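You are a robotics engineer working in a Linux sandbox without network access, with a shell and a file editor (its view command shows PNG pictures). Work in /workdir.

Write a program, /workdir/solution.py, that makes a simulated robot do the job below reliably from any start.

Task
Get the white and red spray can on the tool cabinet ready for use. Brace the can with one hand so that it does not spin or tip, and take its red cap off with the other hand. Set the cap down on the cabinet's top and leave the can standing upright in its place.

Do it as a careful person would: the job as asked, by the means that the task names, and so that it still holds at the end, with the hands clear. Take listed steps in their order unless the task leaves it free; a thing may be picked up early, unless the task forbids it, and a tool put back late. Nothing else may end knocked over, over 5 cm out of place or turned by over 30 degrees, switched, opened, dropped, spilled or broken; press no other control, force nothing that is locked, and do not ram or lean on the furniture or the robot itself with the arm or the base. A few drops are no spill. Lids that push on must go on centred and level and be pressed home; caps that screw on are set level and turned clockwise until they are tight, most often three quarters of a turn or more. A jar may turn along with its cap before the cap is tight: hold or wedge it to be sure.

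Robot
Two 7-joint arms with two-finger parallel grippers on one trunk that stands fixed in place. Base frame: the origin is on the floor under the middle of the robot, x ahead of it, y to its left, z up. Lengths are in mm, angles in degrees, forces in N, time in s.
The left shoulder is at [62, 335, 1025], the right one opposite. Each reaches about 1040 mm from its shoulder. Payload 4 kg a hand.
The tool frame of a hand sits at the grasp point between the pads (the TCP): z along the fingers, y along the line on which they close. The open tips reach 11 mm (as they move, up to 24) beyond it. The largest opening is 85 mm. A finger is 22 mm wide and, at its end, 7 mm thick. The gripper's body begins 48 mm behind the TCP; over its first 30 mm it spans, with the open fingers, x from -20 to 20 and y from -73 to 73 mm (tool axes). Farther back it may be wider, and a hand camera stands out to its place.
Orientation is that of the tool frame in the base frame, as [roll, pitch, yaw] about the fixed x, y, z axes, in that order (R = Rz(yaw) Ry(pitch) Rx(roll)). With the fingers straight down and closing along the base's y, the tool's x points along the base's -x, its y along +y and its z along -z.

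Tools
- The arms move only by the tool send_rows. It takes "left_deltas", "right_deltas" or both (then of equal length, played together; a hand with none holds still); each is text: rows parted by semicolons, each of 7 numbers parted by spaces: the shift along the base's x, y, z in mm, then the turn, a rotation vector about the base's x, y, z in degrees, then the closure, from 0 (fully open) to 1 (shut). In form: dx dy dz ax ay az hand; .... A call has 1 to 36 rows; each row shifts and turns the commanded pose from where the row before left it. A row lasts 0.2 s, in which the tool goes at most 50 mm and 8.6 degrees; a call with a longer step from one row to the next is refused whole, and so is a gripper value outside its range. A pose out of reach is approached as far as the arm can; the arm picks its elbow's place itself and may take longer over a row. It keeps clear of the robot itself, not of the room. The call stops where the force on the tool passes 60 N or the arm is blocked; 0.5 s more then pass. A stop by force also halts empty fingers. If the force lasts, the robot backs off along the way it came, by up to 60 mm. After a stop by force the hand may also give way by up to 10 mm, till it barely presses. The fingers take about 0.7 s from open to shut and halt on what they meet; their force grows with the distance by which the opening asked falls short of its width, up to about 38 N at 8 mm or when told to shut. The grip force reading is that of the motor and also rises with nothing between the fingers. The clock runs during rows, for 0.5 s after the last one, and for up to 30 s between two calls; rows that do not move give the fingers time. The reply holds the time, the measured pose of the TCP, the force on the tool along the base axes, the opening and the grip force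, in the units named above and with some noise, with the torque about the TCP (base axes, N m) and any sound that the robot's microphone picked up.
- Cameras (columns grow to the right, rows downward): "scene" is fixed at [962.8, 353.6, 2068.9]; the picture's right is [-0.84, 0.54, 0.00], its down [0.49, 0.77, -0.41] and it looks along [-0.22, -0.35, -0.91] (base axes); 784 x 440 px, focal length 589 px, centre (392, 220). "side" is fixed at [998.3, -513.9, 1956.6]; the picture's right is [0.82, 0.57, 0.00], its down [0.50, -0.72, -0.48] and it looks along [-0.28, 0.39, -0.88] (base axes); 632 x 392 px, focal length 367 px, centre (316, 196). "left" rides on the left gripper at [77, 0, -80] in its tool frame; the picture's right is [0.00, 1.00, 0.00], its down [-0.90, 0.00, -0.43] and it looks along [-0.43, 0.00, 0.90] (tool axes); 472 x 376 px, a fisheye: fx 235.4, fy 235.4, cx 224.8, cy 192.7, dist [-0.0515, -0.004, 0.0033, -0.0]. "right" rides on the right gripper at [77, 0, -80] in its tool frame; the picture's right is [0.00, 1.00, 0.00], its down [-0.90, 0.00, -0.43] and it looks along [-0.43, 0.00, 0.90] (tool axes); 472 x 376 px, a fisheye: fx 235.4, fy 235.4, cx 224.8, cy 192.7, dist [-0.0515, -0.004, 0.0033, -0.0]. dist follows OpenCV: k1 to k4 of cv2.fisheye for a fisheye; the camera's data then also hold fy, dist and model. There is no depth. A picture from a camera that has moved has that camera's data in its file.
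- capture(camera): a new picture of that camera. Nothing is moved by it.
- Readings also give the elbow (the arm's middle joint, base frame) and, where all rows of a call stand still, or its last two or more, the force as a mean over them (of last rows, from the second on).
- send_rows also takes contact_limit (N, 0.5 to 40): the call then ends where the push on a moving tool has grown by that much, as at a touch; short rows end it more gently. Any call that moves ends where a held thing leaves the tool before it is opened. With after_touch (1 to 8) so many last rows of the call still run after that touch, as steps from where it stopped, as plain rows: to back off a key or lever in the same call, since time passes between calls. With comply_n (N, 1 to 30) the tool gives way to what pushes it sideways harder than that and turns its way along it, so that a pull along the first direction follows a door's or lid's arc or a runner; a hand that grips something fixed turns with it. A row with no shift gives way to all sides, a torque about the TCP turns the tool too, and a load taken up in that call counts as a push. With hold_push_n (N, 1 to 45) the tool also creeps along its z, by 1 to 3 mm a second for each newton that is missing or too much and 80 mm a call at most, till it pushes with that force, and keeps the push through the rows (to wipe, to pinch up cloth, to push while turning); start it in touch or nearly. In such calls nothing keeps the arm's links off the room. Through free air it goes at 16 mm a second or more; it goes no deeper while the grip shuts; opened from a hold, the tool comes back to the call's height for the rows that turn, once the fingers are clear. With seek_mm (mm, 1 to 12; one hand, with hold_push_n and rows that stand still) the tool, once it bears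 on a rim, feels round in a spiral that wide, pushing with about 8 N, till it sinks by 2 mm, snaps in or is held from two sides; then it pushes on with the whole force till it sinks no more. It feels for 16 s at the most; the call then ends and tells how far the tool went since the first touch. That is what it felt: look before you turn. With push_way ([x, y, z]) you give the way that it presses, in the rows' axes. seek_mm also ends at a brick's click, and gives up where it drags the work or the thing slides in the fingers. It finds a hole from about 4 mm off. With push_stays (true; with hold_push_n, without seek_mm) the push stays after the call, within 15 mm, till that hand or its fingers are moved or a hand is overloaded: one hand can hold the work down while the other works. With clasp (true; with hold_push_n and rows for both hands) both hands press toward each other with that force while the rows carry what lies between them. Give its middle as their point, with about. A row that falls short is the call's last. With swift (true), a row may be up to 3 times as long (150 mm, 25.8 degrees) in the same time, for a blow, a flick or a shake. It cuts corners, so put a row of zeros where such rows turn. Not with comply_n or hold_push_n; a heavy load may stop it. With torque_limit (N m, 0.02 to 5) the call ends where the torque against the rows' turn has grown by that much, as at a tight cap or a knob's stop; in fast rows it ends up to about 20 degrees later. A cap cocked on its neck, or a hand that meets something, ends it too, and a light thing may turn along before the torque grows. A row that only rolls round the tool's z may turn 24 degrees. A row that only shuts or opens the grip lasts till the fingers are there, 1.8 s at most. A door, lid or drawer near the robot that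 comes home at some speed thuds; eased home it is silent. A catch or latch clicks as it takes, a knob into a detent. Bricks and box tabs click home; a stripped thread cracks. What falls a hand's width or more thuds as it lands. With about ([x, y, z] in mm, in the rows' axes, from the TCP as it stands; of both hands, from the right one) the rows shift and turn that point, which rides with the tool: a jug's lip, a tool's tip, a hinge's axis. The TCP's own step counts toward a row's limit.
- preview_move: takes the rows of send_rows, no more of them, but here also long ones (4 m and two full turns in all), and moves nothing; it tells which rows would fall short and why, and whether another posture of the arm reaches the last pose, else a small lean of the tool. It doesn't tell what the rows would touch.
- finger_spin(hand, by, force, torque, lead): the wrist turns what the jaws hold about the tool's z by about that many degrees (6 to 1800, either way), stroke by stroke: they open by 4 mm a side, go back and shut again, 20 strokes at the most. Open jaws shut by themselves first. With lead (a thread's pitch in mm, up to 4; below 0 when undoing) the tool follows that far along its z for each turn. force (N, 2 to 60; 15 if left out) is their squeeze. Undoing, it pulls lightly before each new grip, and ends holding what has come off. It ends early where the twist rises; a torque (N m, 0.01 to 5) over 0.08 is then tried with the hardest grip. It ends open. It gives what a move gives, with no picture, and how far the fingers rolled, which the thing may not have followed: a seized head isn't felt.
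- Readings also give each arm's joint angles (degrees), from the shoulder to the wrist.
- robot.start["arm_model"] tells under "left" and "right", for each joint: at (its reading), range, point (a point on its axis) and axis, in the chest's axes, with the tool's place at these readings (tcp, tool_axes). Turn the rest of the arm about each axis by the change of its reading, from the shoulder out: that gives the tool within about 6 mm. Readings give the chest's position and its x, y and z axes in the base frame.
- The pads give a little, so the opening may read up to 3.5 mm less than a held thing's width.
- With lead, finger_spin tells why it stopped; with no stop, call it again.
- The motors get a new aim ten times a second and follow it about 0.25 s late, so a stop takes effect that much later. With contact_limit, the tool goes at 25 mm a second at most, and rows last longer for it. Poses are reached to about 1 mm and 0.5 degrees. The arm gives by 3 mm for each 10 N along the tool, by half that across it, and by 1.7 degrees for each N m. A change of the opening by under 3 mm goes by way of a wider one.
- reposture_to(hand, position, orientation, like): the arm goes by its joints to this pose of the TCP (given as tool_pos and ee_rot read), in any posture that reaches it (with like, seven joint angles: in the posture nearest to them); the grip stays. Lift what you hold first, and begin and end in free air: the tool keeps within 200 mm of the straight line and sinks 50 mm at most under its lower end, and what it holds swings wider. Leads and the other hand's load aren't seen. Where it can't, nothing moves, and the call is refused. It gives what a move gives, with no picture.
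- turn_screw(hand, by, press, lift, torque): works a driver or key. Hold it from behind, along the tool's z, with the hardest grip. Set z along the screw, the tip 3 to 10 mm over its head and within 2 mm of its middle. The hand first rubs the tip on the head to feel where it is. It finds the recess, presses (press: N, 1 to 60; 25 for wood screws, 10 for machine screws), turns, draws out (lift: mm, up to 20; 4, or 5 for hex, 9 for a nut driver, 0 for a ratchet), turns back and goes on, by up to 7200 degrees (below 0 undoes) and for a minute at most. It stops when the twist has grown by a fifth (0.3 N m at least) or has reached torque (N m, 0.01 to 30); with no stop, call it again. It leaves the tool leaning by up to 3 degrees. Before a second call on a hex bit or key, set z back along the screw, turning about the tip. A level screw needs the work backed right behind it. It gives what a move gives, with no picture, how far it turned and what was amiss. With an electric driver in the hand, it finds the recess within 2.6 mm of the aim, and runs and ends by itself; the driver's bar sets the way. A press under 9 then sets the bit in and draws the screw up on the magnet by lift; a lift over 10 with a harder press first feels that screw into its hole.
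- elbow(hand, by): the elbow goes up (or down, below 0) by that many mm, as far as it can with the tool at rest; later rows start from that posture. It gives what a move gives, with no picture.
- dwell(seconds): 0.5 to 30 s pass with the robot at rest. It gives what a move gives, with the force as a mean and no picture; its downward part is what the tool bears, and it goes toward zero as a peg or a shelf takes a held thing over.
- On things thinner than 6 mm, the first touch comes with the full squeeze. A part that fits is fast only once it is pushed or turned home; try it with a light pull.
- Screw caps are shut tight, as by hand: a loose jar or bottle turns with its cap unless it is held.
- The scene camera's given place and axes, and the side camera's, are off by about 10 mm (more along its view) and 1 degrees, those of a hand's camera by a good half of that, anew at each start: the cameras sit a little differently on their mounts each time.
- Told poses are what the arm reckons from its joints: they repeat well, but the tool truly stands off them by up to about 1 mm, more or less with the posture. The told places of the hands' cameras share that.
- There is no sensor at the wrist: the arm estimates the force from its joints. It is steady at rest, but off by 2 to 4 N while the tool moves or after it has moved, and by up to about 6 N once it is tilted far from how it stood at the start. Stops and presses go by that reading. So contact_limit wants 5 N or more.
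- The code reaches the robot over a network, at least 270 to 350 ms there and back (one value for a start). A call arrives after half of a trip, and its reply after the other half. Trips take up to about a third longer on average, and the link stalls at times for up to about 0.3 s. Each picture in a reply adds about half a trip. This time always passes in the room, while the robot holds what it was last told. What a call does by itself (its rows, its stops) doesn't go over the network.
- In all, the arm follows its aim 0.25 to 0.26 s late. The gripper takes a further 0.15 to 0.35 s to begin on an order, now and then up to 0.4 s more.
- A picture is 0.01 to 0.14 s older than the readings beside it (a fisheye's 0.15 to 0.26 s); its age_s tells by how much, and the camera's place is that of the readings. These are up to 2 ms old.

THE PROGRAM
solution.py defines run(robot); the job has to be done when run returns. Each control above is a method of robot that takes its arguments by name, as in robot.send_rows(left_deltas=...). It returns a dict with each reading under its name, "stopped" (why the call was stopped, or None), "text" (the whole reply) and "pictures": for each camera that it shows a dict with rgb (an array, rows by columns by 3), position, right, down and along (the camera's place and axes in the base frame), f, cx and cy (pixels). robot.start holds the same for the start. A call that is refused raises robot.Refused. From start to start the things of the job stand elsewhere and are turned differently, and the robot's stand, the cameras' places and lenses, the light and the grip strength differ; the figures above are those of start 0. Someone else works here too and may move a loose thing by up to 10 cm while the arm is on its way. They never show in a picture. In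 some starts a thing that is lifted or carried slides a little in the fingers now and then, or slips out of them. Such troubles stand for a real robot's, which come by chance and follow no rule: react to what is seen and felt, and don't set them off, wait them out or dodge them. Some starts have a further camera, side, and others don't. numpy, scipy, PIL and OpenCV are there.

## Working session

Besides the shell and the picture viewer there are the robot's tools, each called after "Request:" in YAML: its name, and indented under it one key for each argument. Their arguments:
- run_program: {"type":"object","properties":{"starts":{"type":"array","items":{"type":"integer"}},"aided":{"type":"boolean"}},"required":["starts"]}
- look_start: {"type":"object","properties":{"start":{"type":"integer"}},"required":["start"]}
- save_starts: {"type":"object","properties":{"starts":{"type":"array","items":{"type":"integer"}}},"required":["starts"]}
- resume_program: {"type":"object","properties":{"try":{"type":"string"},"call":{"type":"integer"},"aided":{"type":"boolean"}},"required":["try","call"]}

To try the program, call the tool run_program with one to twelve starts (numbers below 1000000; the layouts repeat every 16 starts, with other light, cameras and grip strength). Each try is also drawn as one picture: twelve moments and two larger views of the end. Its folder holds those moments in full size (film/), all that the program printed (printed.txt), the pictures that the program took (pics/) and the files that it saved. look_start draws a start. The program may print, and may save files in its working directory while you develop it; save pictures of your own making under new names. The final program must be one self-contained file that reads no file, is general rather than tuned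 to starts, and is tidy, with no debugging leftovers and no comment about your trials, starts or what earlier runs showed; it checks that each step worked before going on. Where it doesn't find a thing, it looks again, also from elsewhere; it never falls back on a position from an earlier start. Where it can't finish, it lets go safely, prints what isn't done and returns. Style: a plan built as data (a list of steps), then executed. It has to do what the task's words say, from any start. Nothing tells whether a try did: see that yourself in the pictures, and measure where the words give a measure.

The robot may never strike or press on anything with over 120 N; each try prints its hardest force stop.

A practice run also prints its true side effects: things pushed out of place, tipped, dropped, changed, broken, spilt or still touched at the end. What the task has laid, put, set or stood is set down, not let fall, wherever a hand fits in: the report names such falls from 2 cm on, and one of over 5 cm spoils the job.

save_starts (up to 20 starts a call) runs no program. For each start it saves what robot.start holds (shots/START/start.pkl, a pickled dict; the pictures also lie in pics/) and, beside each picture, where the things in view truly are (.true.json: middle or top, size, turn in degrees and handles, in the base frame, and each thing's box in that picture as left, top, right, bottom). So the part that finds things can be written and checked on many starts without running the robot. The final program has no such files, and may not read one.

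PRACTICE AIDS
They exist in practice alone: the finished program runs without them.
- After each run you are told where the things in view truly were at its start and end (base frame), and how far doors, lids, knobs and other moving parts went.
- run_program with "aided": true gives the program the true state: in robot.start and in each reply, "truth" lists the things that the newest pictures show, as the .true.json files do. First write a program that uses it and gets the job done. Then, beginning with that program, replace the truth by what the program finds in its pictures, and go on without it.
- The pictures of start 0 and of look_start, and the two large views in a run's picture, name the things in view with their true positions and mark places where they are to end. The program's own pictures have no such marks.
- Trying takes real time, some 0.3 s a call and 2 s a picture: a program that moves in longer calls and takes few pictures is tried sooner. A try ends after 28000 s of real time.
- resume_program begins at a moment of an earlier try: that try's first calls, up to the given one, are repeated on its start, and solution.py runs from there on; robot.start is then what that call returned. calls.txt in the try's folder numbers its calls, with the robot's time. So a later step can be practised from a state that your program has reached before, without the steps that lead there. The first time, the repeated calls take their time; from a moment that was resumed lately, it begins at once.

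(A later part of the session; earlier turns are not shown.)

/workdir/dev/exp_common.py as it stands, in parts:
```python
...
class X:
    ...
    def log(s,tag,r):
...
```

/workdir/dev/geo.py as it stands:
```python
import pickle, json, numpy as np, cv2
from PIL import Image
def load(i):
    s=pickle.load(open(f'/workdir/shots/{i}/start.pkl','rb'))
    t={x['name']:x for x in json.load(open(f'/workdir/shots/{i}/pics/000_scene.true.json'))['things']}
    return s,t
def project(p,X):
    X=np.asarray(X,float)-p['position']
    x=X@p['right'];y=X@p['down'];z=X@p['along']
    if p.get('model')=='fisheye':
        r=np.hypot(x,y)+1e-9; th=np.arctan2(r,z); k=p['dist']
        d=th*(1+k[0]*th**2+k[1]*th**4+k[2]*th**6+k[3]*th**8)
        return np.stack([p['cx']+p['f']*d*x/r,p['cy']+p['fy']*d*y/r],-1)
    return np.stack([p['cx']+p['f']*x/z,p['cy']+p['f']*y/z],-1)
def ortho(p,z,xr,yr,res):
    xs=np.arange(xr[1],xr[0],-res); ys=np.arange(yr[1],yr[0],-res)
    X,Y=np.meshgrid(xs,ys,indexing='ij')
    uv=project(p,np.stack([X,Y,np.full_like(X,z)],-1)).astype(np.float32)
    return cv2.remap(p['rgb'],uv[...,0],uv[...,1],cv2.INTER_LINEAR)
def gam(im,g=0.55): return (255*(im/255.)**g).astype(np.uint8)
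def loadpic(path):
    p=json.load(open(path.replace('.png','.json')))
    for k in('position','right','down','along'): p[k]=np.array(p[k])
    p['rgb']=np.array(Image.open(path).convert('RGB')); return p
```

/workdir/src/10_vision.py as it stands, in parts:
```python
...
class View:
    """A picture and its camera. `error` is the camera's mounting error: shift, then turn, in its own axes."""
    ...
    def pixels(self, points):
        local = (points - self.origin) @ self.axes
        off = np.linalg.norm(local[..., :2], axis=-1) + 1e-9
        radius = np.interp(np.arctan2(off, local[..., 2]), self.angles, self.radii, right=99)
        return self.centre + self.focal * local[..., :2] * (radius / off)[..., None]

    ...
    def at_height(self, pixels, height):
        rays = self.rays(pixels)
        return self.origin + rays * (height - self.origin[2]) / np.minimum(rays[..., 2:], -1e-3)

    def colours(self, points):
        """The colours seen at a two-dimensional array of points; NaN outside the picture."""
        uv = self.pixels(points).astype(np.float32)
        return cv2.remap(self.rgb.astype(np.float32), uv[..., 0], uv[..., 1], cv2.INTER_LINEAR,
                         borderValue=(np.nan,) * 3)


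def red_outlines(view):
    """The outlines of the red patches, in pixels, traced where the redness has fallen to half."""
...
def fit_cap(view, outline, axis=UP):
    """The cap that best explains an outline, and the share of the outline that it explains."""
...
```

View /workdir/runs/002_start12/film.png

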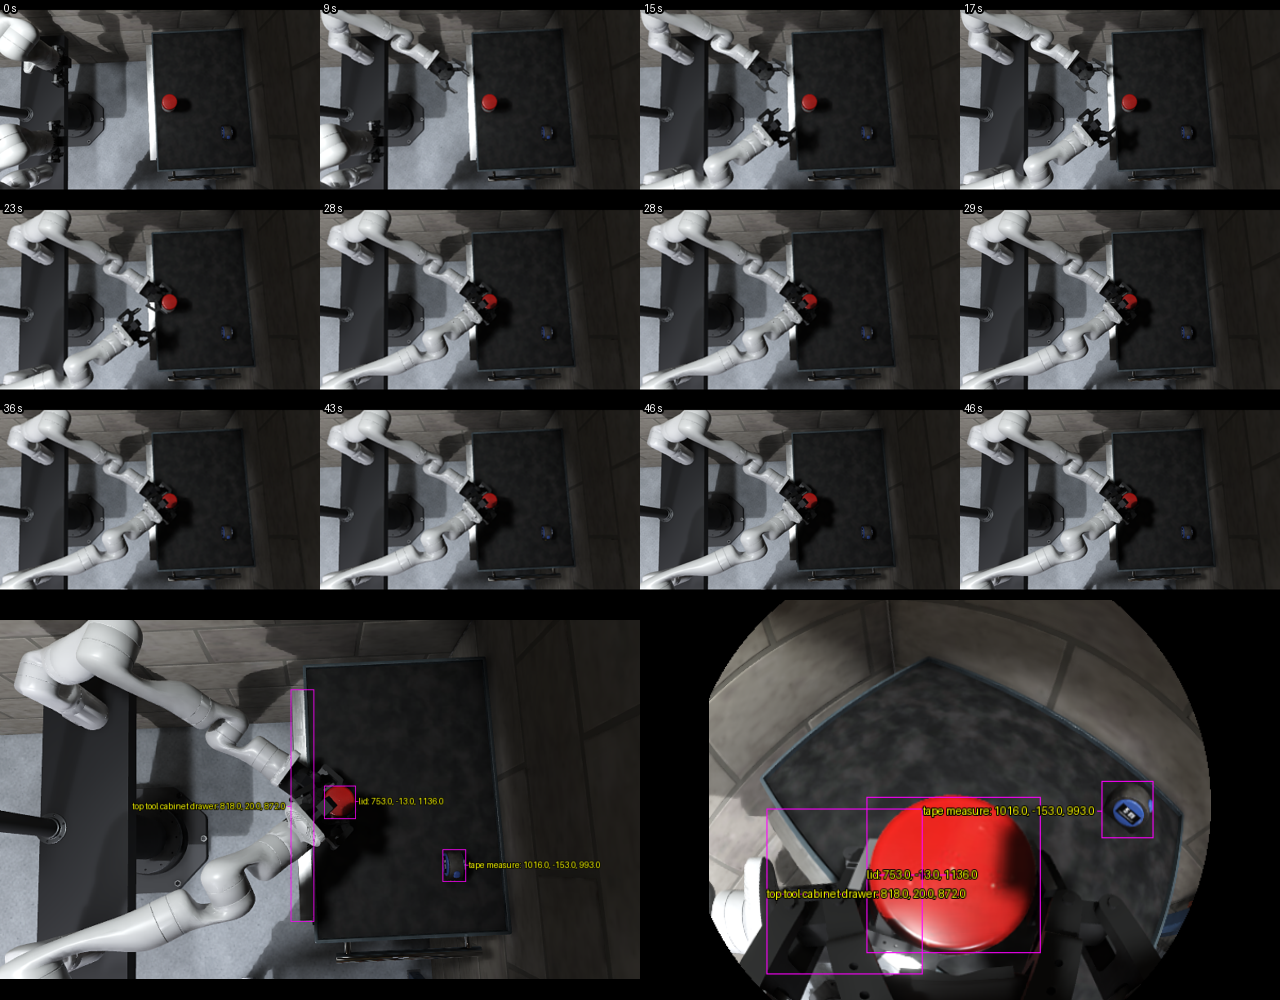

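```bash
cd /workdir && cat dev/exp1.py; cat runs/002_start12/printed.txt | cut -c1-260 | tail -70; nproc; ls runs/002_start12/pics
```

```text
def run(robot):
    x=X(robot)
    print(robot.start.keys(), robot.start['truth'])
    tr=robot.start['truth']
    can=np.array([t for t in tr if 'can' in t['name']][0]['centre'])
    Rb=hand_axes(-38,8); Rc=hand_axes(38,35)
    pb=np.r_[can[:2],1015]; pc=np.r_[can[:2],1115]
    x.repo('left',pb-150*Rb[:,2]+[0,0,60],Rb)
    x.repo('right',pc-150*Rc[:,2],Rc)
    x.cap('left','right','scene','side')
    x.move('down','left',pb-110*Rb[:,2],Rb)
    x.move('in','left',pb,Rb,step=15)
    x.move('close','left',pb,Rb,grip=1,still=2)
    print(robot.preview_move(right_deltas=x.rows('right',pc,Rc,step=10))['text'])
    x.move('in','right',pc,Rc,step=15)
    x.move('close','right',pc,Rc,grip=1,still=2)
    x.cap('left','right','scene','side')
    for i in range(8):
        r=robot.send_rows(right_deltas='0 0 3 0 0 0 1; 0 0 0 0 0 0 1; 0 0 0 0 0 0 1; 0 0 0 0 0 0 1')
        x.log(f'pull {i}',r)
        if abs(r['right_ft_force'][2])>40: break
    x.cap('left','right','scene','side')
   extra ["right joints allow a turn about the tool's z of: [240.0, -200.0]"] pics []
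   truth {'name': 'penetrating oil can', 'centre': [753.0, -14.0, 1041.0], 'size': [66.0, 66.0, 162.0], 'yaw': -151.0, 'tilt': 0, 'foot_top_z': [960.0, 1122.0]}
   truth {'name': 'tool cabinet top', 'top': [917.0, 20.0, 960.0], 'size': [656.0, 436.0], 'yaw': -90.0}
   truth {'name': 'lid', 'centre': [753.0, -13.0, 1123.0], 'size': [66.0, 66.0, 46.0], 'yaw': -151.0, 'tilt': 0, 'foot_top_z': [1101.0, 1146.0]}
   truth {'name': 'top tool cabinet drawer', 'centre': [818.0, 20.0, 872.0], 'handles': [[655.0, 20.0, 912.0]], 'moves': 'slides', 'axis': [-1.0, 0.0, 0.0], 'now': 0.0, 'shut_open': [0.0, 375.0]}
   truth {'name': 'tape measure', 'centre': [1016.0, -153.0, 993.0], 'size': [72.0, 32.0, 67.0], 'yaw': -90.0, 'tilt': 1, 'foot_top_z': [960.0, 1027.0]}
== pull 4 t 39.4 stopped None
   left [753.3, -13.8, 1015.5] [179.8, -81.9, -37.7] F [-1.1, 0.0, 0.9] T [-0.17, -0.13, 0.17] w 65.1 ff 27.9 q [13.7, 46.1, -7.9, 99.9, 24.0, -48.0, -8.0] el [355.0, 262.9, 1317.1]
   right [753.7, -14.3, 1129.9] [179.8, -54.9, 38.4] F [-1.9, -0.5, 4.2] T [-0.18, 0.08, -0.21] w 64.8 ff 28.3 q [8.0, 32.0, -17.1, 73.2, -18.0, 24.4, 33.0] el [279.9, -304.8, 1382.0]
   extra ["right joints allow a turn about the tool's z of: [240.0, -200.0]"] pics []
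   truth {'name': 'penetrating oil can', 'centre': [753.0, -14.0, 1041.0], 'size': [66.0, 66.0, 162.0], 'yaw': -151.0, 'tilt': 0, 'foot_top_z': [960.0, 1122.0]}
   truth {'name': 'tool cabinet top', 'top': [917.0, 20.0, 960.0], 'size': [656.0, 436.0], 'yaw': -90.0}
   truth {'name': 'lid', 'centre': [753.0, -13.0, 1126.0], 'size': [66.0, 66.0, 46.0], 'yaw': -151.0, 'tilt': 0, 'foot_top_z': [1103.0, 1149.0]}
   truth {'name': 'top tool cabinet drawer', 'centre': [818.0, 20.0, 872.0], 'handles': [[655.0, 20.0, 912.0]], 'moves': 'slides', 'axis': [-1.0, 0.0, 0.0], 'now': 0.0, 'shut_open': [0.0, 375.0]}
   truth {'name': 'tape measure', 'centre': [1016.0, -153.0, 993.0], 'size': [72.0, 32.0, 67.0], 'yaw': -90.0, 'tilt': 1, 'foot_top_z': [960.0, 1027.0]}
== pull 5 t 41.0 stopped None
   left [753.2, -13.9, 1015.5] [179.7, -81.9, -37.7] F [-0.8, 0.2, 1.4] T [-0.17, -0.04, 0.21] w 65.1 ff 27.4 q [13.7, 46.1, -7.9, 99.9, 24.0, -48.0, -8.0] el [355.0, 262.9, 1317.1]
   right [753.7, -14.5, 1133.7] [179.8, -54.9, 38.4] F [-2.6, -0.2, 3.6] T [-0.35, 0.03, -0.2] w 64.8 ff 27.5 q [8.1, 31.9, -16.8, 72.7, -17.8, 25.0, 32.7] el [278.9, -304.1, 1383.0]
   extra ["right joints allow a turn about the tool's z of: [240.0, -200.0]"] pics []
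   truth {'name': 'penetrating oil can', 'centre': [753.0, -14.0, 1041.0], 'size': [66.0, 66.0, 162.0], 'yaw': -151.0, 'tilt': 0, 'foot_top_z': [960.0, 1122.0]}
   truth {'name': 'tool cabinet top', 'top': [917.0, 20.0, 960.0], 'size': [656.0, 436.0], 'yaw': -90.0}
   truth {'name': 'lid', 'centre': [754.0, -13.0, 1130.0], 'size': [66.0, 66.0, 46.0], 'yaw': -151.0, 'tilt': 0, 'foot_top_z': [1107.0, 1153.0]}
   truth {'name': 'top tool cabinet drawer', 'centre': [818.0, 20.0, 872.0], 'handles': [[655.0, 20.0, 912.0]], 'moves': 'slides', 'axis': [-1.0, 0.0, 0.0], 'now': 0.0, 'shut_open': [0.0, 375.0]}
   truth {'name': 'tape measure', 'centre': [1016.0, -153.0, 993.0], 'size': [72.0, 32.0, 67.0], 'yaw': -90.0, 'tilt': 1, 'foot_top_z': [960.0, 1027.0]}
== pull 6 t 42.6 stopped None
   left [753.2, -13.9, 1015.5] [179.7, -81.9, -37.7] F [-0.9, -0.3, 1.3] T [-0.14, -0.04, 0.25] w 65.1 ff 27.4 q [13.7, 46.1, -7.9, 99.9, 24.0, -48.0, -8.0] el [355.0, 262.9, 1317.1]
   right [753.7, -14.3, 1136.8] [179.8, -54.9, 38.4] F [-2.4, -0.1, 2.8] T [0.0, -0.27, -0.11] w 64.8 ff 27.5 q [8.2, 31.7, -16.6, 72.4, -17.7, 25.5, 32.4] el [277.8, -303.9, 1384.0]
   extra ["right joints allow a turn about the tool's z of: [240.0, -200.0]"] pics []
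   truth {'name': 'penetrating oil can', 'centre': [753.0, -14.0, 1041.0], 'size': [66.0, 66.0, 162.0], 'yaw': -151.0, 'tilt': 0, 'foot_top_z': [960.0, 1122.0]}
   truth {'name': 'tool cabinet top', 'top': [917.0, 20.0, 960.0], 'size': [656.0, 436.0], 'yaw': -90.0}
   truth {'name': 'lid', 'centre': [753.0, -13.0, 1133.0], 'size': [66.0, 66.0, 46.0], 'yaw': -151.0, 'tilt': 0, 'foot_top_z': [1110.0, 1156.0]}
   truth {'name': 'top tool cabinet drawer', 'centre': [818.0, 20.0, 872.0], 'handles': [[655.0, 20.0, 912.0]], 'moves': 'slides', 'axis': [-1.0, 0.0, 0.0], 'now': 0.0, 'shut_open': [0.0, 375.0]}
   truth {'name': 'tape measure', 'centre': [1016.0, -153.0, 993.0], 'size': [72.0, 32.0, 67.0], 'yaw': -90.0, 'tilt': 1, 'foot_top_z': [960.0, 1027.0]}
== pull 7 t 44.4 stopped None
   left [753.1, -14.1, 1015.6] [179.7, -81.9, -37.7] F [-0.9, -0.4, 1.1] T [-0.06, -0.03, 0.19] w 65.1 ff 28.2 q [13.8, 46.1, -7.9, 99.9, 24.0, -48.0, -8.0] el [355.0, 262.9, 1317.1]
   right [753.4, -14.4, 1139.5] [179.8, -54.8, 38.4] F [-3.7, -0.3, 3.0] T [0.08, -0.18, -0.18] w 64.8 ff 27.7 q [8.4, 31.6, -16.5, 72.0, -17.6, 26.0, 32.2] el [277.1, -304.0, 1383.9]
   extra ["right joints allow a turn about the tool's z of: [240.0, -200.0]"] pics []
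   truth {'name': 'penetrating oil can', 'centre': [753.0, -14.0, 1041.0], 'size': [66.0, 66.0, 162.0], 'yaw': -151.0, 'tilt': 0, 'foot_top_z': [960.0, 1122.0]}
   truth {'name': 'tool cabinet top', 'top': [917.0, 20.0, 960.0], 'size': [656.0, 436.0], 'yaw': -90.0}
   truth {'name': 'lid', 'centre': [753.0, -13.0, 1136.0], 'size': [66.0, 66.0, 46.0], 'yaw': -151.0, 'tilt': 0, 'foot_top_z': [1113.0, 1159.0]}
   truth {'name': 'top tool cabinet drawer', 'centre': [818.0, 20.0, 872.0], 'handles': [[655.0, 20.0, 912.0]], 'moves': 'slides', 'axis': [-1.0, 0.0, 0.0], 'now': 0.0, 'shut_open': [0.0, 375.0]}
   truth {'name': 'tape measure', 'centre': [1016.0, -153.0, 993.0], 'size': [72.0, 32.0, 67.0], 'yaw': -90.0, 'tilt': 1, 'foot_top_z': [960.0, 1027.0]}
== cap left t None stopped None
   extra ['taken'] pics ['left']
   truth {'name': 'penetrating oil can', 'centre': [753.0, -14.0, 1041.0], 'size': [66.0, 66.0, 162.0], 'yaw': -151.0, 'tilt': 0, 'foot_top_z': [960.0, 1122.0]}
   truth {'name': 'tool cabinet top', 'top': [917.0, 20.0, 960.0], 'size': [656.0, 436.0], 'yaw': -90.0}
   truth {'name': 'lid', 'centre': [753.0, -13.0, 1136.0], 'size': [66.0, 66.0, 46.0], 'yaw': -151.0, 'tilt': 0, 'foot_top_z': [1113.0, 1159.0]}
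   truth {'name': 'top tool cabinet drawer', 'centre': [818.0, 20.0, 872.0], 'handles': [[655.0, 20.0, 912.0]], 'moves': 'slides', 'axis': [-1.0, 0.0, 0.0], 'now': 0.0, 'shut_open': [0.0, 375.0]}
   truth {'name': 'tape measure', 'centre': [1016.0, -153.0, 993.0], 'size': [72.0, 32.0, 67.0], 'yaw': -90.0, 'tilt': 1, 'foot_top_z': [960.0, 1027.0]}
== cap right t None stopped None
   extra ['taken'] pics ['right']
   truth {'name': 'penetrating oil can', 'centre': [753.0, -14.0, 1041.0], 'size': [66.0, 66.0, 162.0], 'yaw': -151.0, 'tilt': 0, 'foot_top_z': [960.0, 1122.0]}
   truth {'name': 'tool cabinet top', 'top': [917.0, 20.0, 960.0], 'size': [656.0, 436.0], 'yaw': -90.0}
   truth {'name': 'lid', 'centre': [753.0, -13.0, 1136.0], 'size': [66.0, 66.0, 46.0], 'yaw': -151.0, 'tilt': 0, 'foot_top_z': [1113.0, 1159.0]}
   truth {'name': 'top tool cabinet drawer', 'centre': [818.0, 20.0, 872.0], 'handles': [[655.0, 20.0, 912.0]], 'moves': 'slides', 'axis': [-1.0, 0.0, 0.0], 'now': 0.0, 'shut_open': [0.0, 375.0]}
   truth {'name': 'tape measure', 'centre': [1016.0, -153.0, 993.0], 'size': [72.0, 32.0, 67.0], 'yaw': -90.0, 'tilt': 1, 'foot_top_z': [960.0, 1027.0]}
== cap scene t None stopped None
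   extra ['taken'] pics ['scene']
   truth {'name': 'penetrating oil can', 'centre': [753.0, -14.0, 1041.0], 'size': [66.0, 66.0, 162.0], 'yaw': -151.0, 'tilt': 0, 'foot_top_z': [960.0, 1122.0]}
   truth {'name': 'tool cabinet top', 'top': [917.0, 20.0, 960.0], 'size': [656.0, 436.0], 'yaw': -90.0}
   truth {'name': 'lid', 'centre': [753.0, -13.0, 1136.0], 'size': [66.0, 66.0, 46.0], 'yaw': -151.0, 'tilt': 0, 'foot_top_z': [1113.0, 1159.0]}
   truth {'name': 'top tool cabinet drawer', 'centre': [818.0, 20.0, 872.0], 'handles': [[655.0, 20.0, 912.0]], 'moves': 'slides', 'axis': [-1.0, 0.0, 0.0], 'now': 0.0, 'shut_open': [0.0, 375.0]}
   truth {'name': 'tape measure', 'centre': [1016.0, -153.0, 993.0], 'size': [72.0, 32.0, 67.0], 'yaw': -90.0, 'tilt': 1, 'foot_top_z': [960.0, 1027.0]}
== cap side t None stopped None
   extra ['taken'] pics ['side']
   truth {'name': 'penetrating oil can', 'centre': [753.0, -14.0, 1041.0], 'size': [66.0, 66.0, 162.0], 'yaw': -151.0, 'tilt': 0, 'foot_top_z': [960.0, 1122.0]}
   truth {'name': 'tool cabinet top', 'top': [917.0, 20.0, 960.0], 'size': [656.0, 436.0], 'yaw': -90.0}
   truth {'name': 'lid', 'centre': [753.0, -13.0, 1136.0], 'size': [66.0, 66.0, 46.0], 'yaw': -151.0, 'tilt': 0, 'foot_top_z': [1113.0, 1159.0]}
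   truth {'name': 'top tool cabinet drawer', 'centre': [818.0, 20.0, 872.0], 'handles': [[655.0, 20.0, 912.0]], 'moves': 'slides', 'axis': [-1.0, 0.0, 0.0], 'now': 0.0, 'shut_open': [0.0, 375.0]}
   truth {'name': 'tape measure', 'centre': [1016.0, -153.0, 993.0], 'size': [72.0, 32.0, 67.0], 'yaw': -90.0, 'tilt': 1, 'foot_top_z': [960.0, 1027.0]}
2
000_left.json
000_left.png
000_right.json
000_right.png
000_scene.json
000_scene.png
000_side.json
000_side.png
005_left.json
005_left.png
006_right.json
006_right.png
007_scene.json
007_scene.png
008_side.json
008_side.png
017_left.json
017_left.png
018_right.json
018_right.png
019_scene.json
019_scene.png
020_side.json
020_side.png
031_left.json
031_left.png
032_right.json
032_right.png
033_scene.json
033_scene.png
034_side.json
034_side.png
```

```bash
cd /workdir && cat > /tmp/t_est.py <<'EOF'
import pickle, glob, numpy as np, cv2, sys, os
from scipy.spatial.transform import Rotation
from scipy.optimize import least_squares
UP=np.array([0,0,1.]);RADIUS=33;CAP_HEIGHT=46;CAP_FILLET=4
def unit(v): return v/np.linalg.norm(v)
exec(open('/workdir/src/10_vision.py').read())
np.set_printoptions(precision=1,suppress=True,linewidth=200)
if not os.path.exists('/tmp/sight.pkl'):
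    out={}
    for f in sorted(glob.glob('/workdir/runs/00[89]_start*/data.pkl')):
        D=pickle.load(open(f,'rb')); L=[]
        for tag,h,p,truth,pose in D:
            lid=[t for t in truth if t['name']=='lid']
            if not lid: continue
            lid=np.array(lid[0]['centre']); v=View(p); best=None
            for o in red_outlines(v):
                c,s=fit_cap(v,o)
                if np.linalg.norm(c-lid)<40 and (best is None or s>best[1]): best=(c,s)
            if best: L.append((tag,h,{k:p[k] for k in p if k!='rgb'}|{'rgb':None},best[0],best[1],lid,pose))
        out[f.split('/')[-2]]=L
    pickle.dump(out,open('/tmp/sight.pkl','wb'))
S=pickle.load(open('/tmp/sight.pkl','rb'))
class Tracker:
    def __init__(s,zsig,shift=3.5,turn=.35):
        s.x=np.r_[800,0,1113,np.zeros(14)]
        s.P=np.diag(np.r_[300,300,zsig,np.tile([shift]*3+[np.radians(turn)]*3+[0.5],2)]**2); s.first=True
    def update(s,h,p,c,lat=0.5,rng=0.6):
        k=3+7*(h=='right'); nom=View(p)
        def code(v,pt,b=0):
            return np.r_[v.pixels(pt),v.focal[0]*35/np.linalg.norm(pt-v.origin)+b]
        z=code(nom,c); R=np.diag([lat,lat,rng])**2
        f=lambda x:code(View(p,x[k:k+6]),x[:3],x[k+6])
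        x=s.x.copy()
        if s.first: x[:2]=s.x[:2]=c[:2]; s.first=False
        for i in range(3):
            y=f(x); H=np.column_stack([(f(x+d)-y)/1e-4 for d in np.eye(17)*1e-4])
            Sg=H@s.P@H.T+R; K=s.P@H.T@np.linalg.inv(Sg); r=z-y-H@(s.x-x); x=s.x+K@r
        s.x=x; s.P=s.P-K@H@s.P
        return np.sqrt(r@np.linalg.solve(Sg,r))
for zs in (0.5,3,10,30):
  for use in (('roll0',),('roll-40','roll40','roll0')):
    E=[];E2=[];M=[]
    for name,L in S.items():
        t=Tracker(zs)
        for tag,h,p,c,sh,lid,pose in L:
            if tag in use: M.append(t.update(h,p,c))
        E.append(t.x[:3]-lid)
        for tag,h,p,c,sh,lid,pose in L:
            if tag=='near': M.append(t.update(h,p,c))
        E2.append(t.x[:3]-lid)
    E=np.array(E);E2=np.array(E2)
    print(zs,len(use),'far rms',np.sqrt((E**2).mean(0)),'max',np.abs(E).max(0),'| near rms',np.sqrt((E2**2).mean(0)),'mean',E2.mean(0),'max',np.abs(E2).max(0),'maha max %.1f'%max(M))
EOF
python3 /tmp/t_est.py; python3 - <<'EOF'
import sys; sys.path.insert(0,'/workdir/dev')
from geo import *
for i in range(16):
    s,t=load(i); m=np.array(t['tool cabinet top']['top']); c=np.array(t['penetrating oil can']['centre']); tp=np.array(t['tape measure']['centre']) if 'tape measure' in t else None
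    print(i,m,(c-m)[:2],None if tp is None else (tp-m)[:2])
print(s['arm_model']['left']['range'])
EOF
```

```text
0.5 1 far rms [4.7 3.5 0. ] max [7.1 6.9 0.1] | near rms [2.3 2.4 0.1] mean [-0.2  0.6 -0. ] max [4.6 4.3 0.2] maha max 3.0
0.5 3 far rms [1.  0.5 0.2] max [1.8 1.4 0.4] | near rms [1.1 0.5 0.2] mean [-0.2 -0.1  0.1] max [2.3 1.6 0.5] maha max 3.0
3 1 far rms [4.2 3.6 1.3] max [7.1 6.8 2.2] | near rms [2.5 2.4 2.5] mean [-0.2  0.6 -0.4] max [5.  4.4 4.8] maha max 3.0
3 3 far rms [1.1 0.5 0.8] max [2.1 1.4 1.9] | near rms [1.3 0.5 0.9] mean [-0.4 -0.2  0.4] max [2.4 1.6 2.2] maha max 3.0
10 1 far rms [3.8 3.6 4. ] max [7.8 6.8 6.9] | near rms [2.7 2.4 5.1] mean [-0.1  0.6 -1. ] max [ 5.5  4.5 10. ] maha max 3.0
10 3 far rms [1.1 0.5 0.9] max [2.3 1.4 2.1] | near rms [1.3 0.5 1. ] mean [-0.5 -0.1  0.5] max [2.4 1.6 2.4] maha max 3.0
30 1 far rms [3.8 3.6 5. ] max [8.  6.9 8.5] | near rms [2.7 2.4 5.6] mean [-0.1  0.6 -1.1] max [ 5.7  4.5 11.1] maha max 3.0
30 3 far rms [1.1 0.5 0.9] max [2.2 1.3 2.1] | near rms [1.3 0.5 1. ] mean [-0.5 -0.1  0.5] max [2.4 1.6 2.4] maha max 3.0
0 [917.  20. 960.] [ 3. 26.] None
1 [867.  20. 960.] [-87. 186.] None
2 [917.  70. 960.] [-60.  42.] None
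3 [967.  70. 960.] [-54. 132.] None
4 [917.  20. 960.] [-150.  235.] None
5 [867.  70. 960.] [67. 87.] None
6 [967.  20. 960.] [-156. -133.] None
7 [867.  20. 960.] [-179.  196.] None
8 [917.  20. 960.] [-105.   32.] None
9 [917.  70. 960.] [-166. -230.] None
10 [867.  20. 960.] [-62. 260.] None
11 [967.  20. 960.] [-103. -234.] None
12 [917.  20. 960.] [-163.  -34.] None
13 [867.  20. 960.] [-101.  -58.] None
14 [867.  20. 960.] [-68.   1.] None
15 [967.  20. 960.] [-169.  135.] None
[[-175.0, 175.0], [-126.0, 126.0], [-175.0, 175.0], [2.0, 145.0], [-175.0, 175.0], [-117.0, 117.0], [-175.0, 175.0]]
```

```bash
cd /workdir && cat > /tmp/t_mat.py <<'EOF'
import pickle, glob, numpy as np, cv2, sys, os, time
sys.path.insert(0,'/workdir/dev')
from geo import *
from scipy.spatial.transform import Rotation
from scipy.optimize import least_squares
UP=np.array([0,0,1.]);RADIUS=33;CAP_HEIGHT=46;CAP_FILLET=4
def unit(v): return v/np.linalg.norm(v)
exec(open('/workdir/src/10_vision.py').read())
np.set_printoptions(precision=1,suppress=True,linewidth=200)
TOP=np.array([436,656])
def find_top(views,can,height):
    cell=4
    xs,ys=can[0]+np.arange(-520,521,cell),can[1]+np.arange(-740,741,cell)
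    grid=np.stack([*np.meshgrid(xs,ys,indexing='ij'),np.full((len(xs),len(ys)),height+5)],-1)
    half=np.round((TOP/2-4)/cell).astype(int)
    score=np.zeros(grid.shape[:2],np.float32)
    for view in views:
        light=np.log(view.colours(grid).mean(-1)+8)
        for axis in (0,1):
            for side in (-1,1):
                rise=np.nan_to_num(np.clip(light-np.roll(light,3*side,axis),-0.3,0.3))
                window=(2*half[1],1) if axis==0 else (1,2*half[0])
                score+=np.roll(cv2.blur(rise,window),-side*half[axis],axis)
    score[(np.abs(grid[...,:2]-can[:2])>TOP/2).any(-1)]=-1
    best=np.unravel_index(score.argmax(),score.shape)
    far=np.linalg.norm(grid[...,:2]-grid[best][:2],axis=-1)>25
    return grid[best][:2],score.max()/len(views),score[far].max()/len(views)
for f in sorted(glob.glob('/workdir/runs/00[89]_start*/data.pkl')):
    D=pickle.load(open(f,'rb')); T={}
    for d in D: T.update({t['name']:t for t in d[3]})
    views=[View(p) for tag,h,p,_,_ in D if tag.startswith('roll')]
    t0=time.time()
    c,s,s2=find_top(views,np.array(T['lid']['centre']),960)
    print(f.split('/')[-2],c-T['tool cabinet top']['top'][:2],'%.2f %.2f  %.2fs'%(s,s2,time.time()-t0),T.get('tape measure',{}).get('centre'))
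# scene camera
for i in range(76):
    s,t=load(i); v=View(s['pictures']['scene']); res=[]
    lid=np.array(t['lid']['centre']) if 'lid' in t else None
    for o in red_outlines(v):
        c,sh=fit_cap(v,o); p=v.at_height(v.pixels(c),1113)
        res.append(f'{p[:2]-(lid[:2] if lid is not None else 0)} z{c[2]:.0f} {sh:.2f}')
    print(i,res)
EOF
python3 /tmp/t_mat.py
```

```text
008_start16 [-9. 22.] 0.41 0.36  0.08s [1016.0, -139.0, 993.0]
008_start17 [-7. 18.] 0.40 0.40  0.08s [966.0, -139.0, 993.0]
008_start18 [-8. 14.] 0.50 0.41  0.08s [963.0, -150.0, 993.0]
008_start19 [-2. 12.] 0.39 0.35  0.07s [1066.0, -95.0, 993.0]
008_start20 [-6. 19.] 0.46 0.35  0.07s None
008_start21 [19. 15.] 0.52 0.41  0.07s [966.0, 34.0, 993.0]
008_start22 [-4. -5.] 0.48 0.33  0.07s [1022.0, -200.0, 993.0]
009_start24 [ -9. -20.] 0.53 0.46  0.07s [940.0, -200.0, 993.0]
009_start25 [-10.  22.] 0.43 0.38  0.07s [958.0, -150.0, 993.0]
009_start26 [-10.  12.] 0.59 0.36  0.07s [966.0, -115.0, 993.0]
009_start27 [ -3. -10.] 0.52 0.38  0.07s [1066.0, -257.0, 993.0]
009_start28 [-11. -10.] 0.77 0.50  0.07s [1016.0, -153.0, 993.0]
009_start29 [-1. 14.] 0.39 0.39  0.08s [934.0, -200.0, 993.0]
009_start30 [-4. 21.] 0.48 0.48  0.08s [966.0, -32.0, 993.0]
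009_start31 [-1. 23.] 0.44 0.36  0.08s None
0 ['[926.8  57.2] z1078 0.81']
1 ['[804.9 225.2] z1077 1.00']
2 ['[866.2 105.2] z1078 0.88', '[ 708.7 -435.6] z1561 0.43', '[ 820.2 1929.7] z2085 1.00']
3 ['[918.1 210.8] z1087 0.98']
4 ['[773.9 254.5] z1056 1.00']
5 ['[954.7 156.9] z1078 1.00', '[ 767.9 -556. ] z1859 0.42']
6 ['[ 845.9 -122.9] z1101 1.00']
7 ['[10.6 -4.1] z1052 0.72']
8 ['[813.5  48.9] z1046 0.97']
9 ['[ 2.8 -7. ] z1060 0.76']
10 ['[770.4 278.3] z1077 0.97']
11 ['[ 871.1 -215.9] z1046 0.91']
12 ['[-2.4  7.9] z1079 0.91']
13 ['[753.5 -37. ] z1061 0.98']
14 ['[786.4  25.8] z1082 0.90']
15 ['[784.1 146.5] z1019 0.89']
16 ['[940.9  37.2] z1114 0.99']
17 ['[758.8 170.5] z904 0.53', '[774.9 224.8] z1095 0.94']
18 ['[868.   88.1] z1057 0.89']
19 ['[910.6 202.6] z1078 0.97']
20 ['[743.3 260.3] z1068 1.00']
21 ['[931.9 136.8] z1105 1.00']
22 ['[821.2 -98.1] z1085 0.83']
23 ['[ 21.4 -16.2] z1054 0.94']
24 ['[799.1  37.3] z1051 1.00']
25 ['[ 729.2 -155.1] z1076 0.88']
26 ['[797.  266.7] z1065 0.91', '[ 647.  -633.8] z1858 0.45']
27 ['[ 869.7 -200.7] z1065 0.78']
28 ['[ 1.4 -4. ] z996 0.64']
29 ['[12.6  1.7] z1079 0.95']
30 ['[786.8  28.2] z1080 0.90']
31 ['[786.7 132.7] z1081 0.92']
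32 ['[924.8  31.3] z1070 0.85']
33 ['[775.1 132.5] z855 0.52', '[780.6 194. ] z1075 0.94']
34 ['[863.8 119.3] z1078 0.97']
35 ['[868.3 177.2] z903 0.54', '[901.8 214.5] z1092 0.90']
36 ['[765.1 242.2] z1043 0.98']
37 ['[922.8 169.3] z1071 0.81']
38 ['[ 805.8 -128.6] z1069 0.95']
39 ['[-15.3 -34.6] z1021 0.95']
40 ['[778.8  49.5] z1092 0.94']
41 ['[ 750.7 -168.1] z1088 0.95']
42 ['[801.3 286.2] z1065 0.99']
43 ['[ 842.6 -230.3] z1079 0.99']
44 ['[12.  39.6] z602 0.55', '[20.8 -4. ] z1077 0.91']
45 ['[755.5 -12.1] z1067 1.00']
46 ['[769.4 -37.8] z900 0.54', '[780.3   7.8] z1088 0.95']
47 ['[790.4 142.6] z1067 0.93']
48 ['[899.4  40.7] z1059 0.97']
49 ['[785.9 198.1] z1088 1.00', '[ 680.7 -364.8] z1411 0.48', '[ 631.6 -377. ] z1241 0.47']
50 ['[848.6 115. ] z1057 1.00']
51 ['[915.4 191.5] z1107 0.98']
52 ['[779.9 255.5] z1067 0.93']
53 ['[932.9 162.5] z1099 1.00']
54 ['[ 807.7 -116.7] z1061 0.90']
55 ['[ 8.2 23.5] z1092 0.96']
56 ['[794.7  48.8] z1075 1.00']
57 ['[ 774.2 -163.2] z1062 0.90']
58 ['[798.  277.9] z1061 1.00']
59 ['[ 871.9 -198. ] z1042 0.97']
60 ['[27.8 35. ] z899 0.52', '[ 17.2 -14.1] z1114 0.91']
61 ['[15.2  5.9] z1071 0.83', '[-200.9 -192.4] z1726 0.42']
62 ['[797.1  27. ] z1095 0.95', '[ 786.1 -440.6] z1401 0.41', '[ 780.  2271.2] z2065 1.00']
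63 ['[790.1 150.5] z1078 0.96']
64 ['[867.9  19.2] z896 0.51', '[919.2  45.5] z1087 0.96']
65 ['[774.4 197.5] z1070 1.00']
66 ['[816.5  74.5] z905 0.51', '[841.8 125.8] z1089 0.96']
67 ['[914.1 197.2] z1073 1.00']
68 ['[762.  254.4] z1098 0.95']
69 ['[919.9 160.9] z1069 0.96', '[ 667.4 -452.2] z1611 0.50']
70 ['[ 808.1 -120.1] z1069 0.94']
71 ['[-5.5  3.7] z1112 0.89']
72 ['[823.3  39.6] z1116 1.00']
73 ['[-19.    8.6] z1033 0.86']
74 ['[800.4 280.7] z1091 0.98']
75 ['[ 860.8 -181.3] z1114 1.00', '[  546.5 -1245. ] z395 0.50']
```

```bash
cd /workdir && cat > /tmp/t_mat2.py <<'EOF'
exec(open('/tmp/t_mat.py').read().split('for f in sorted')[0])
ims=[]
for n in ('008_start16','008_start17','009_start25','009_start31','008_start21','009_start24'):
    D=pickle.load(open(f'/workdir/runs/{n}/data.pkl','rb')); T={}
    for d in D: T.update({t['name']:t for t in d[3]})
    m=np.array(T['tool cabinet top']['top'])
    for tag,h,p,_,_ in D:
        if tag=='roll0':
            im=gam(ortho(p,965,(m[0]-280,m[0]+280),(m[1]-390,m[1]+390),2)).copy()
            for x in (-218,218):
                for y in (-328,328): cv2.circle(im,(int((390-y)/2),int((280-x)/2)),2,(0,255,0),-1)
            ims.append(im)
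Image.fromarray(np.vstack([np.hstack(ims[i:i+4]) for i in (0,4,8)])).save('/tmp/o.png')
EOF
python3 /tmp/t_mat2.py
```

```text
(no output)
```

View /tmp/o.png

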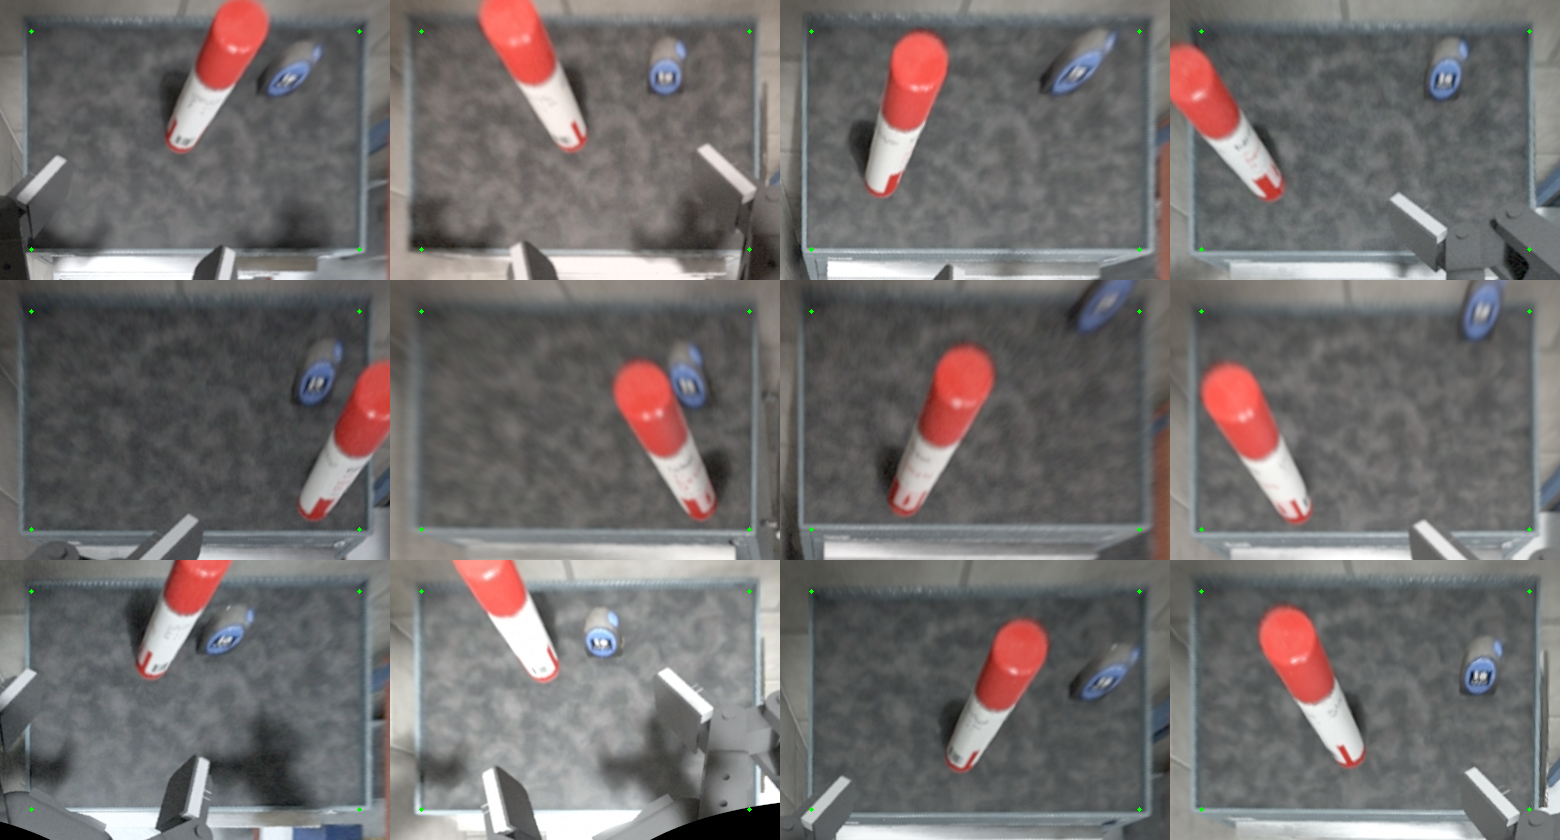

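```bash
cd /workdir && cat > /tmp/t_mat3.py <<'EOF'
exec(open('/tmp/t_mat.py').read().split('def find_top')[0])
def find_top(views,can,height,RIM):
    cell=4
    xs,ys=can[0]+np.arange(-500,501,cell),can[1]+np.arange(-720,721,cell)
    grid=np.stack([*np.meshgrid(xs,ys,indexing='ij'),np.full((len(xs),len(ys)),height+8)],-1)
    half=np.round(RIM/2/cell).astype(int)
    score=np.zeros(grid.shape[:2],np.float32)
    for view in views:
        colour=np.log(view.colours(grid)+8)
        tint=colour[...,2]-colour[...,0]
        for axis,window in ((0,(2*half[1],1)),(1,(1,2*half[0]))):
            ridge=tint-np.maximum(np.roll(tint,4,axis),np.roll(tint,-4,axis))
            line=cv2.blur(np.nan_to_num(np.clip(ridge,0,0.15)),window)
            score+=np.roll(line,half[axis],axis)+np.roll(line,-half[axis],axis)
    score[(np.abs(grid[...,:2]-can[:2])>TOP/2).any(-1)]=-1
    best=np.unravel_index(score.argmax(),score.shape)
    far=np.linalg.norm(grid[...,:2]-grid[best][:2],axis=-1)>25
    return grid[best][:2],score.max()/len(views),score[far].max()/len(views)
def blue(view,m,height):
    image=np.log(cv2.GaussianBlur(view.rgb.astype(np.float32),(0,0),1.0)+12)
    tint=image[...,2]-(image[...,0]+image[...,1])/2
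    tint-=np.median(tint)
    n,lab,st,cen=cv2.connectedComponentsWithStats((tint>0.3).astype(np.uint8))
    P=view.at_height(cen[1:],height+33)
    return [(p[:2],a,tint[lab==k+1].max()) for k,(p,a) in enumerate(zip(P,st[1:,4])) if a>=8 and (np.abs(p[:2]-m)<TOP/2+10).all()]
DD=[]
for f in sorted(glob.glob('/workdir/runs/00[89]_start*/data.pkl')):
    D=pickle.load(open(f,'rb')); T={}
    for d in D: T.update({t['name']:t for t in d[3]})
    DD.append((f,D,T))
for RIM in ((452,672),(456,680),(448,680)):
    E=[]
    for f,D,T in DD:
        views=[View(p) for tag,h,p,_,_ in D if tag.startswith('roll')]
        c,s,s2=find_top(views,np.array(T['lid']['centre']),960,np.array(RIM))
        E.append([*(c-T['tool cabinet top']['top'][:2]),s*100,s2/s*100])
    print(RIM);print(np.array(E).T)
for f,D,T in DD:
    tp=np.array(T.get('tape measure',{'centre':[0,0,0]})['centre'][:2]); m=np.array(T['tool cabinet top']['top'][:2])
    print(f.split('/')[-2],tp)
    for tag,h,p,_,_ in D:
        if tag in('roll0','near'): print('   ',tag,h,[f'{q-tp} a{a} {t:.2f}' for q,a,t in blue(View(p),m,960)])
EOF
python3 /tmp/t_mat3.py
```

```text
(452, 672)
[[  3.   -7.   -8.   -6.   -6.    3.  -12.   -9.   -6.  -10.   -7.  -31.  -17.    0.   -9. ]
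 [  2.    6.   -2.  -12.    3.   -5.   11.   -4.   -2.   -4.    2.  -10.  -10.    1.    7. ]
 [ 30.6  23.1  24.9  22.4  19.7  28.2  14.8  24.3  19.9  19.   22.1  13.5  20.1  34.1  17.1]
 [ 51.5  59.4  54.5  63.3  63.4  56.9  82.5  70.7  63.   74.9  72.   84.9  70.8  59.1  84.3]]
(456, 680)
[[  3.   -3.   -4.    2.  -10.   -1.   -8.   -1.   -6.   -6.   -3.  -35.   -1.    0.   -5. ]
 [  2.   -2.  -10.  -12.   -1.  -13.   15.   -8.    2.   -8.   10.  -14.  -14.   -3.    3. ]
 [ 28.6  24.1  19.7  24.1  18.3  18.4  14.5  21.8  17.7  14.6  16.5  14.3  18.5  29.8  17.1]
 [ 52.   59.3  55.   67.3  69.4  56.2  84.4  60.   66.   79.5  77.7  87.   73.   52.7  78.5]]
(448, 680)
[[  3.   -7.   -8.   -6.   -6.    3.  -12.   -9.   -6.  -10.   -7.  -31.  -17.    0.   -9. ]
 [  2.   -2.  -10.  -12.   -1.  -13.   15.   -8.    2.   -8.   10.  -14.  -14.   -3.    3. ]
 [ 29.6  23.8  21.7  25.   19.6  22.4  14.7  19.7  19.   18.8  21.2  14.4  20.6  29.5  17.2]
 [ 52.8  60.1  58.5  67.2  63.8  63.4  83.   67.3  62.4  74.9  82.3  87.   71.9  54.   84.3]]
008_start16 [1016. -139.]
    roll0 left ['[ 43.5 -56.4] a19 0.40', '[-7.8  1.8] a218 0.70', '[-103.2 -174.3] a61 0.38']
    roll0 right ['[ 48.  -29.3] a55 0.56', '[-5.2  0.1] a359 0.69']
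    near left ['[ 27.1 -49.3] a39 0.53', '[ -52.9 -170.6] a111 0.43', '[-13.2   3.8] a336 0.74']
    near right ['[ 30.8 -44.8] a91 0.60', '[-9.3 -3.4] a537 0.75']
008_start17 [ 966. -139.]
    roll0 left ['[ 60.8 -75.9] a13 0.38', '[-3.3 -6.7] a183 0.66', '[-117.8 -170.9] a11 0.36']
    roll0 right ['[ 43.6 -28.7] a45 0.55', '[-14.6   7.9] a295 0.73']
    near left ['[ 50.6 -83.4] a18 0.41', '[-5.7 -7.3] a232 0.70']
    near right ['[ 33.7 -48.6] a40 0.51', '[-15.2   5.5] a366 0.78']
008_start18 [ 963. -150.]
    roll0 left ['[ 40.6 -76.1] a16 0.38', '[-14.7  -7.3] a192 0.67']
    roll0 right ['[ 35.6 -30. ] a50 0.55', '[-14.6   4.1] a343 0.73']
    near left ['[ 26.1 -74.4] a35 0.48', '[-16.4  -6.7] a269 0.69']
    near right ['[ 28.4 -43.9] a61 0.57', '[-12.8   2.7] a427 0.78']
008_start19 [1066.  -95.]
    roll0 left ['[ 10.6 -24.9] a217 0.71']
    roll0 right ['[ 36. -30.] a43 0.55', '[-17.7   3. ] a302 0.74']
    near left ['[ 54.9 -88.4] a26 0.41', '[  0.7 -16.6] a264 0.71']
    near right ['[ 24.6 -42.7] a51 0.53', '[-18.4   5.2] a384 0.80']
008_start20 [0 0]
    roll0 left ['[ 944.2 -192.1] a183 0.70', '[ 870.3 -288.5] a24 0.40']
    roll0 right ['[ 992.4 -232.9] a28 0.50', '[ 935.4 -192. ] a259 0.74']
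    near left ['[ 936.8 -183.8] a190 0.75']
    near right ['[ 927.  -171.4] a128 0.72']
008_start21 [966.  34.]
    roll0 left ['[ 42.1 -49.8] a30 0.47', '[ -70.3 -294.6] a58 0.45', '[-5.1  0.6] a274 0.76']
    roll0 right ['[ 35.6 -23.8] a52 0.45', '[-11.5  -0.5] a347 0.71']
    near left ['[ -16.9 -289.2] a82 0.48', '[ 25.6 -43.5] a73 0.60', '[-7.9  2.7] a403 0.76', '[-315.  -211.8] a90 0.67']
    near right ['[-13.2  12.7] a224 0.66']
008_start22 [1022. -200.]
    roll0 left ['[ 44.  -40.1] a24 0.45']
    roll0 right ['[ 18.7 -12.1] a36 0.58', '[-36.3   6.4] a263 0.71']
    near left ['[ 34.9 -35.5] a49 0.57', '[-15.4   5.5] a376 0.77']
    near right ['[ 14.2 -16.9] a66 0.68', '[-31.1   9.6] a447 0.81']
009_start24 [ 940. -200.]
    roll0 left ['[ 36.5 -67.5] a16 0.40', '[-19.7  -2.2] a185 0.67', '[ -79.7 -114.8] a62 0.38']
    roll0 right ['[ 45.4 -37.2] a38 0.53', '[-8.6 -2.9] a307 0.76']
    near left ['[ 24.7 -64.4] a35 0.50', '[ -27.7 -113.8] a90 0.38', '[-19.6  -1.3] a269 0.73']
    near right ['[ 31.5 -52.6] a53 0.54', '[-12.6  -4.7] a413 0.78']
009_start25 [ 958. -150.]
    roll0 left ['[ 56.1 -50.6] a29 0.48', '[-6.9 -7.5] a271 0.73']
    roll0 right ['[-3.8 -2.2] a320 0.69']
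    near left ['[ 43.3 -39.6] a68 0.62', '[-8.7 -4.3] a509 0.79']
    near right ['[ 39.3 -18. ] a89 0.67', '[-12.2   1. ] a503 0.76']
009_start26 [ 966. -115.]
    roll0 left ['[-28.2  13.2] a215 0.69', '[-132.6 -165.9] a30 0.44']
    roll0 right ['[-18.    2.9] a316 0.71', '[ 37.8 -31.4] a46 0.53']
    near left ['[ 20.1 -49.3] a17 0.41', '[-28.5  18.4] a225 0.72']
    near right ['[-16.4   1.2] a339 0.78']
009_start27 [1066. -257.]
    roll0 left ['[ 40.  -43.9] a9 0.38', '[-15.1   3.5] a211 0.68']
    roll0 right ['[-8.5  1.7] a349 0.69']
    near left ['[ 35.1 -36.5] a53 0.60', '[-13.1   3.3] a447 0.80']
    near right ['[ 34.5 -21.4] a77 0.65', '[-15.7   4.9] a497 0.78']
009_start28 [1016. -153.]
    roll0 left ['[-9.2 -6.3] a152 0.64', '[-193.4 -156.2] a72 0.36']
    roll0 right ['[ 26.1 -19.3] a36 0.53', '[-33.5   4.3] a252 0.71']
    near left ['[ 29.4 -41.6] a39 0.50', '[-25.5   5.6] a355 0.76', '[-148.4 -160.2] a187 0.38']
    near right ['[ 26.7 -26.5] a58 0.59', '[-27.2   6.3] a411 0.77']
009_start29 [ 934. -200.]
    roll0 left ['[ 66.4 -67. ] a13 0.39', '[  5.1 -12.3] a171 0.69']
    roll0 right ['[ 29.  -24.2] a37 0.56', '[-24.9   1.4] a284 0.74']
    near left ['[ 46.9 -56.5] a40 0.52', '[-2.9 -3.7] a351 0.77']
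    near right ['[ 21.2 -34.9] a66 0.62', '[-23.1   1. ] a469 0.81']
009_start30 [966. -32.]
    roll0 left ['[-134.4 -283.7] a88 0.41']
    roll0 right ['[ 47.8 -15.9] a38 0.55', '[-8.2  2.5] a283 0.72']
    near left ['[ -88.1 -278.6] a154 0.42', '[ 37.2 -34.3] a61 0.59', '[11.2 -3.7] a115 0.67']
    near right ['[ 38.2 -25.5] a80 0.66', '[-8.7 -0.2] a536 0.81']
009_start31 [0 0]
    roll0 left ['[1149.2 -198.8] a145 0.59']
    roll0 right ['[1134.2 -199.7] a236 0.66']
    near left ['[1150.3 -204. ] a220 0.68']
    near right ['[1135.5 -204.8] a308 0.71']
```

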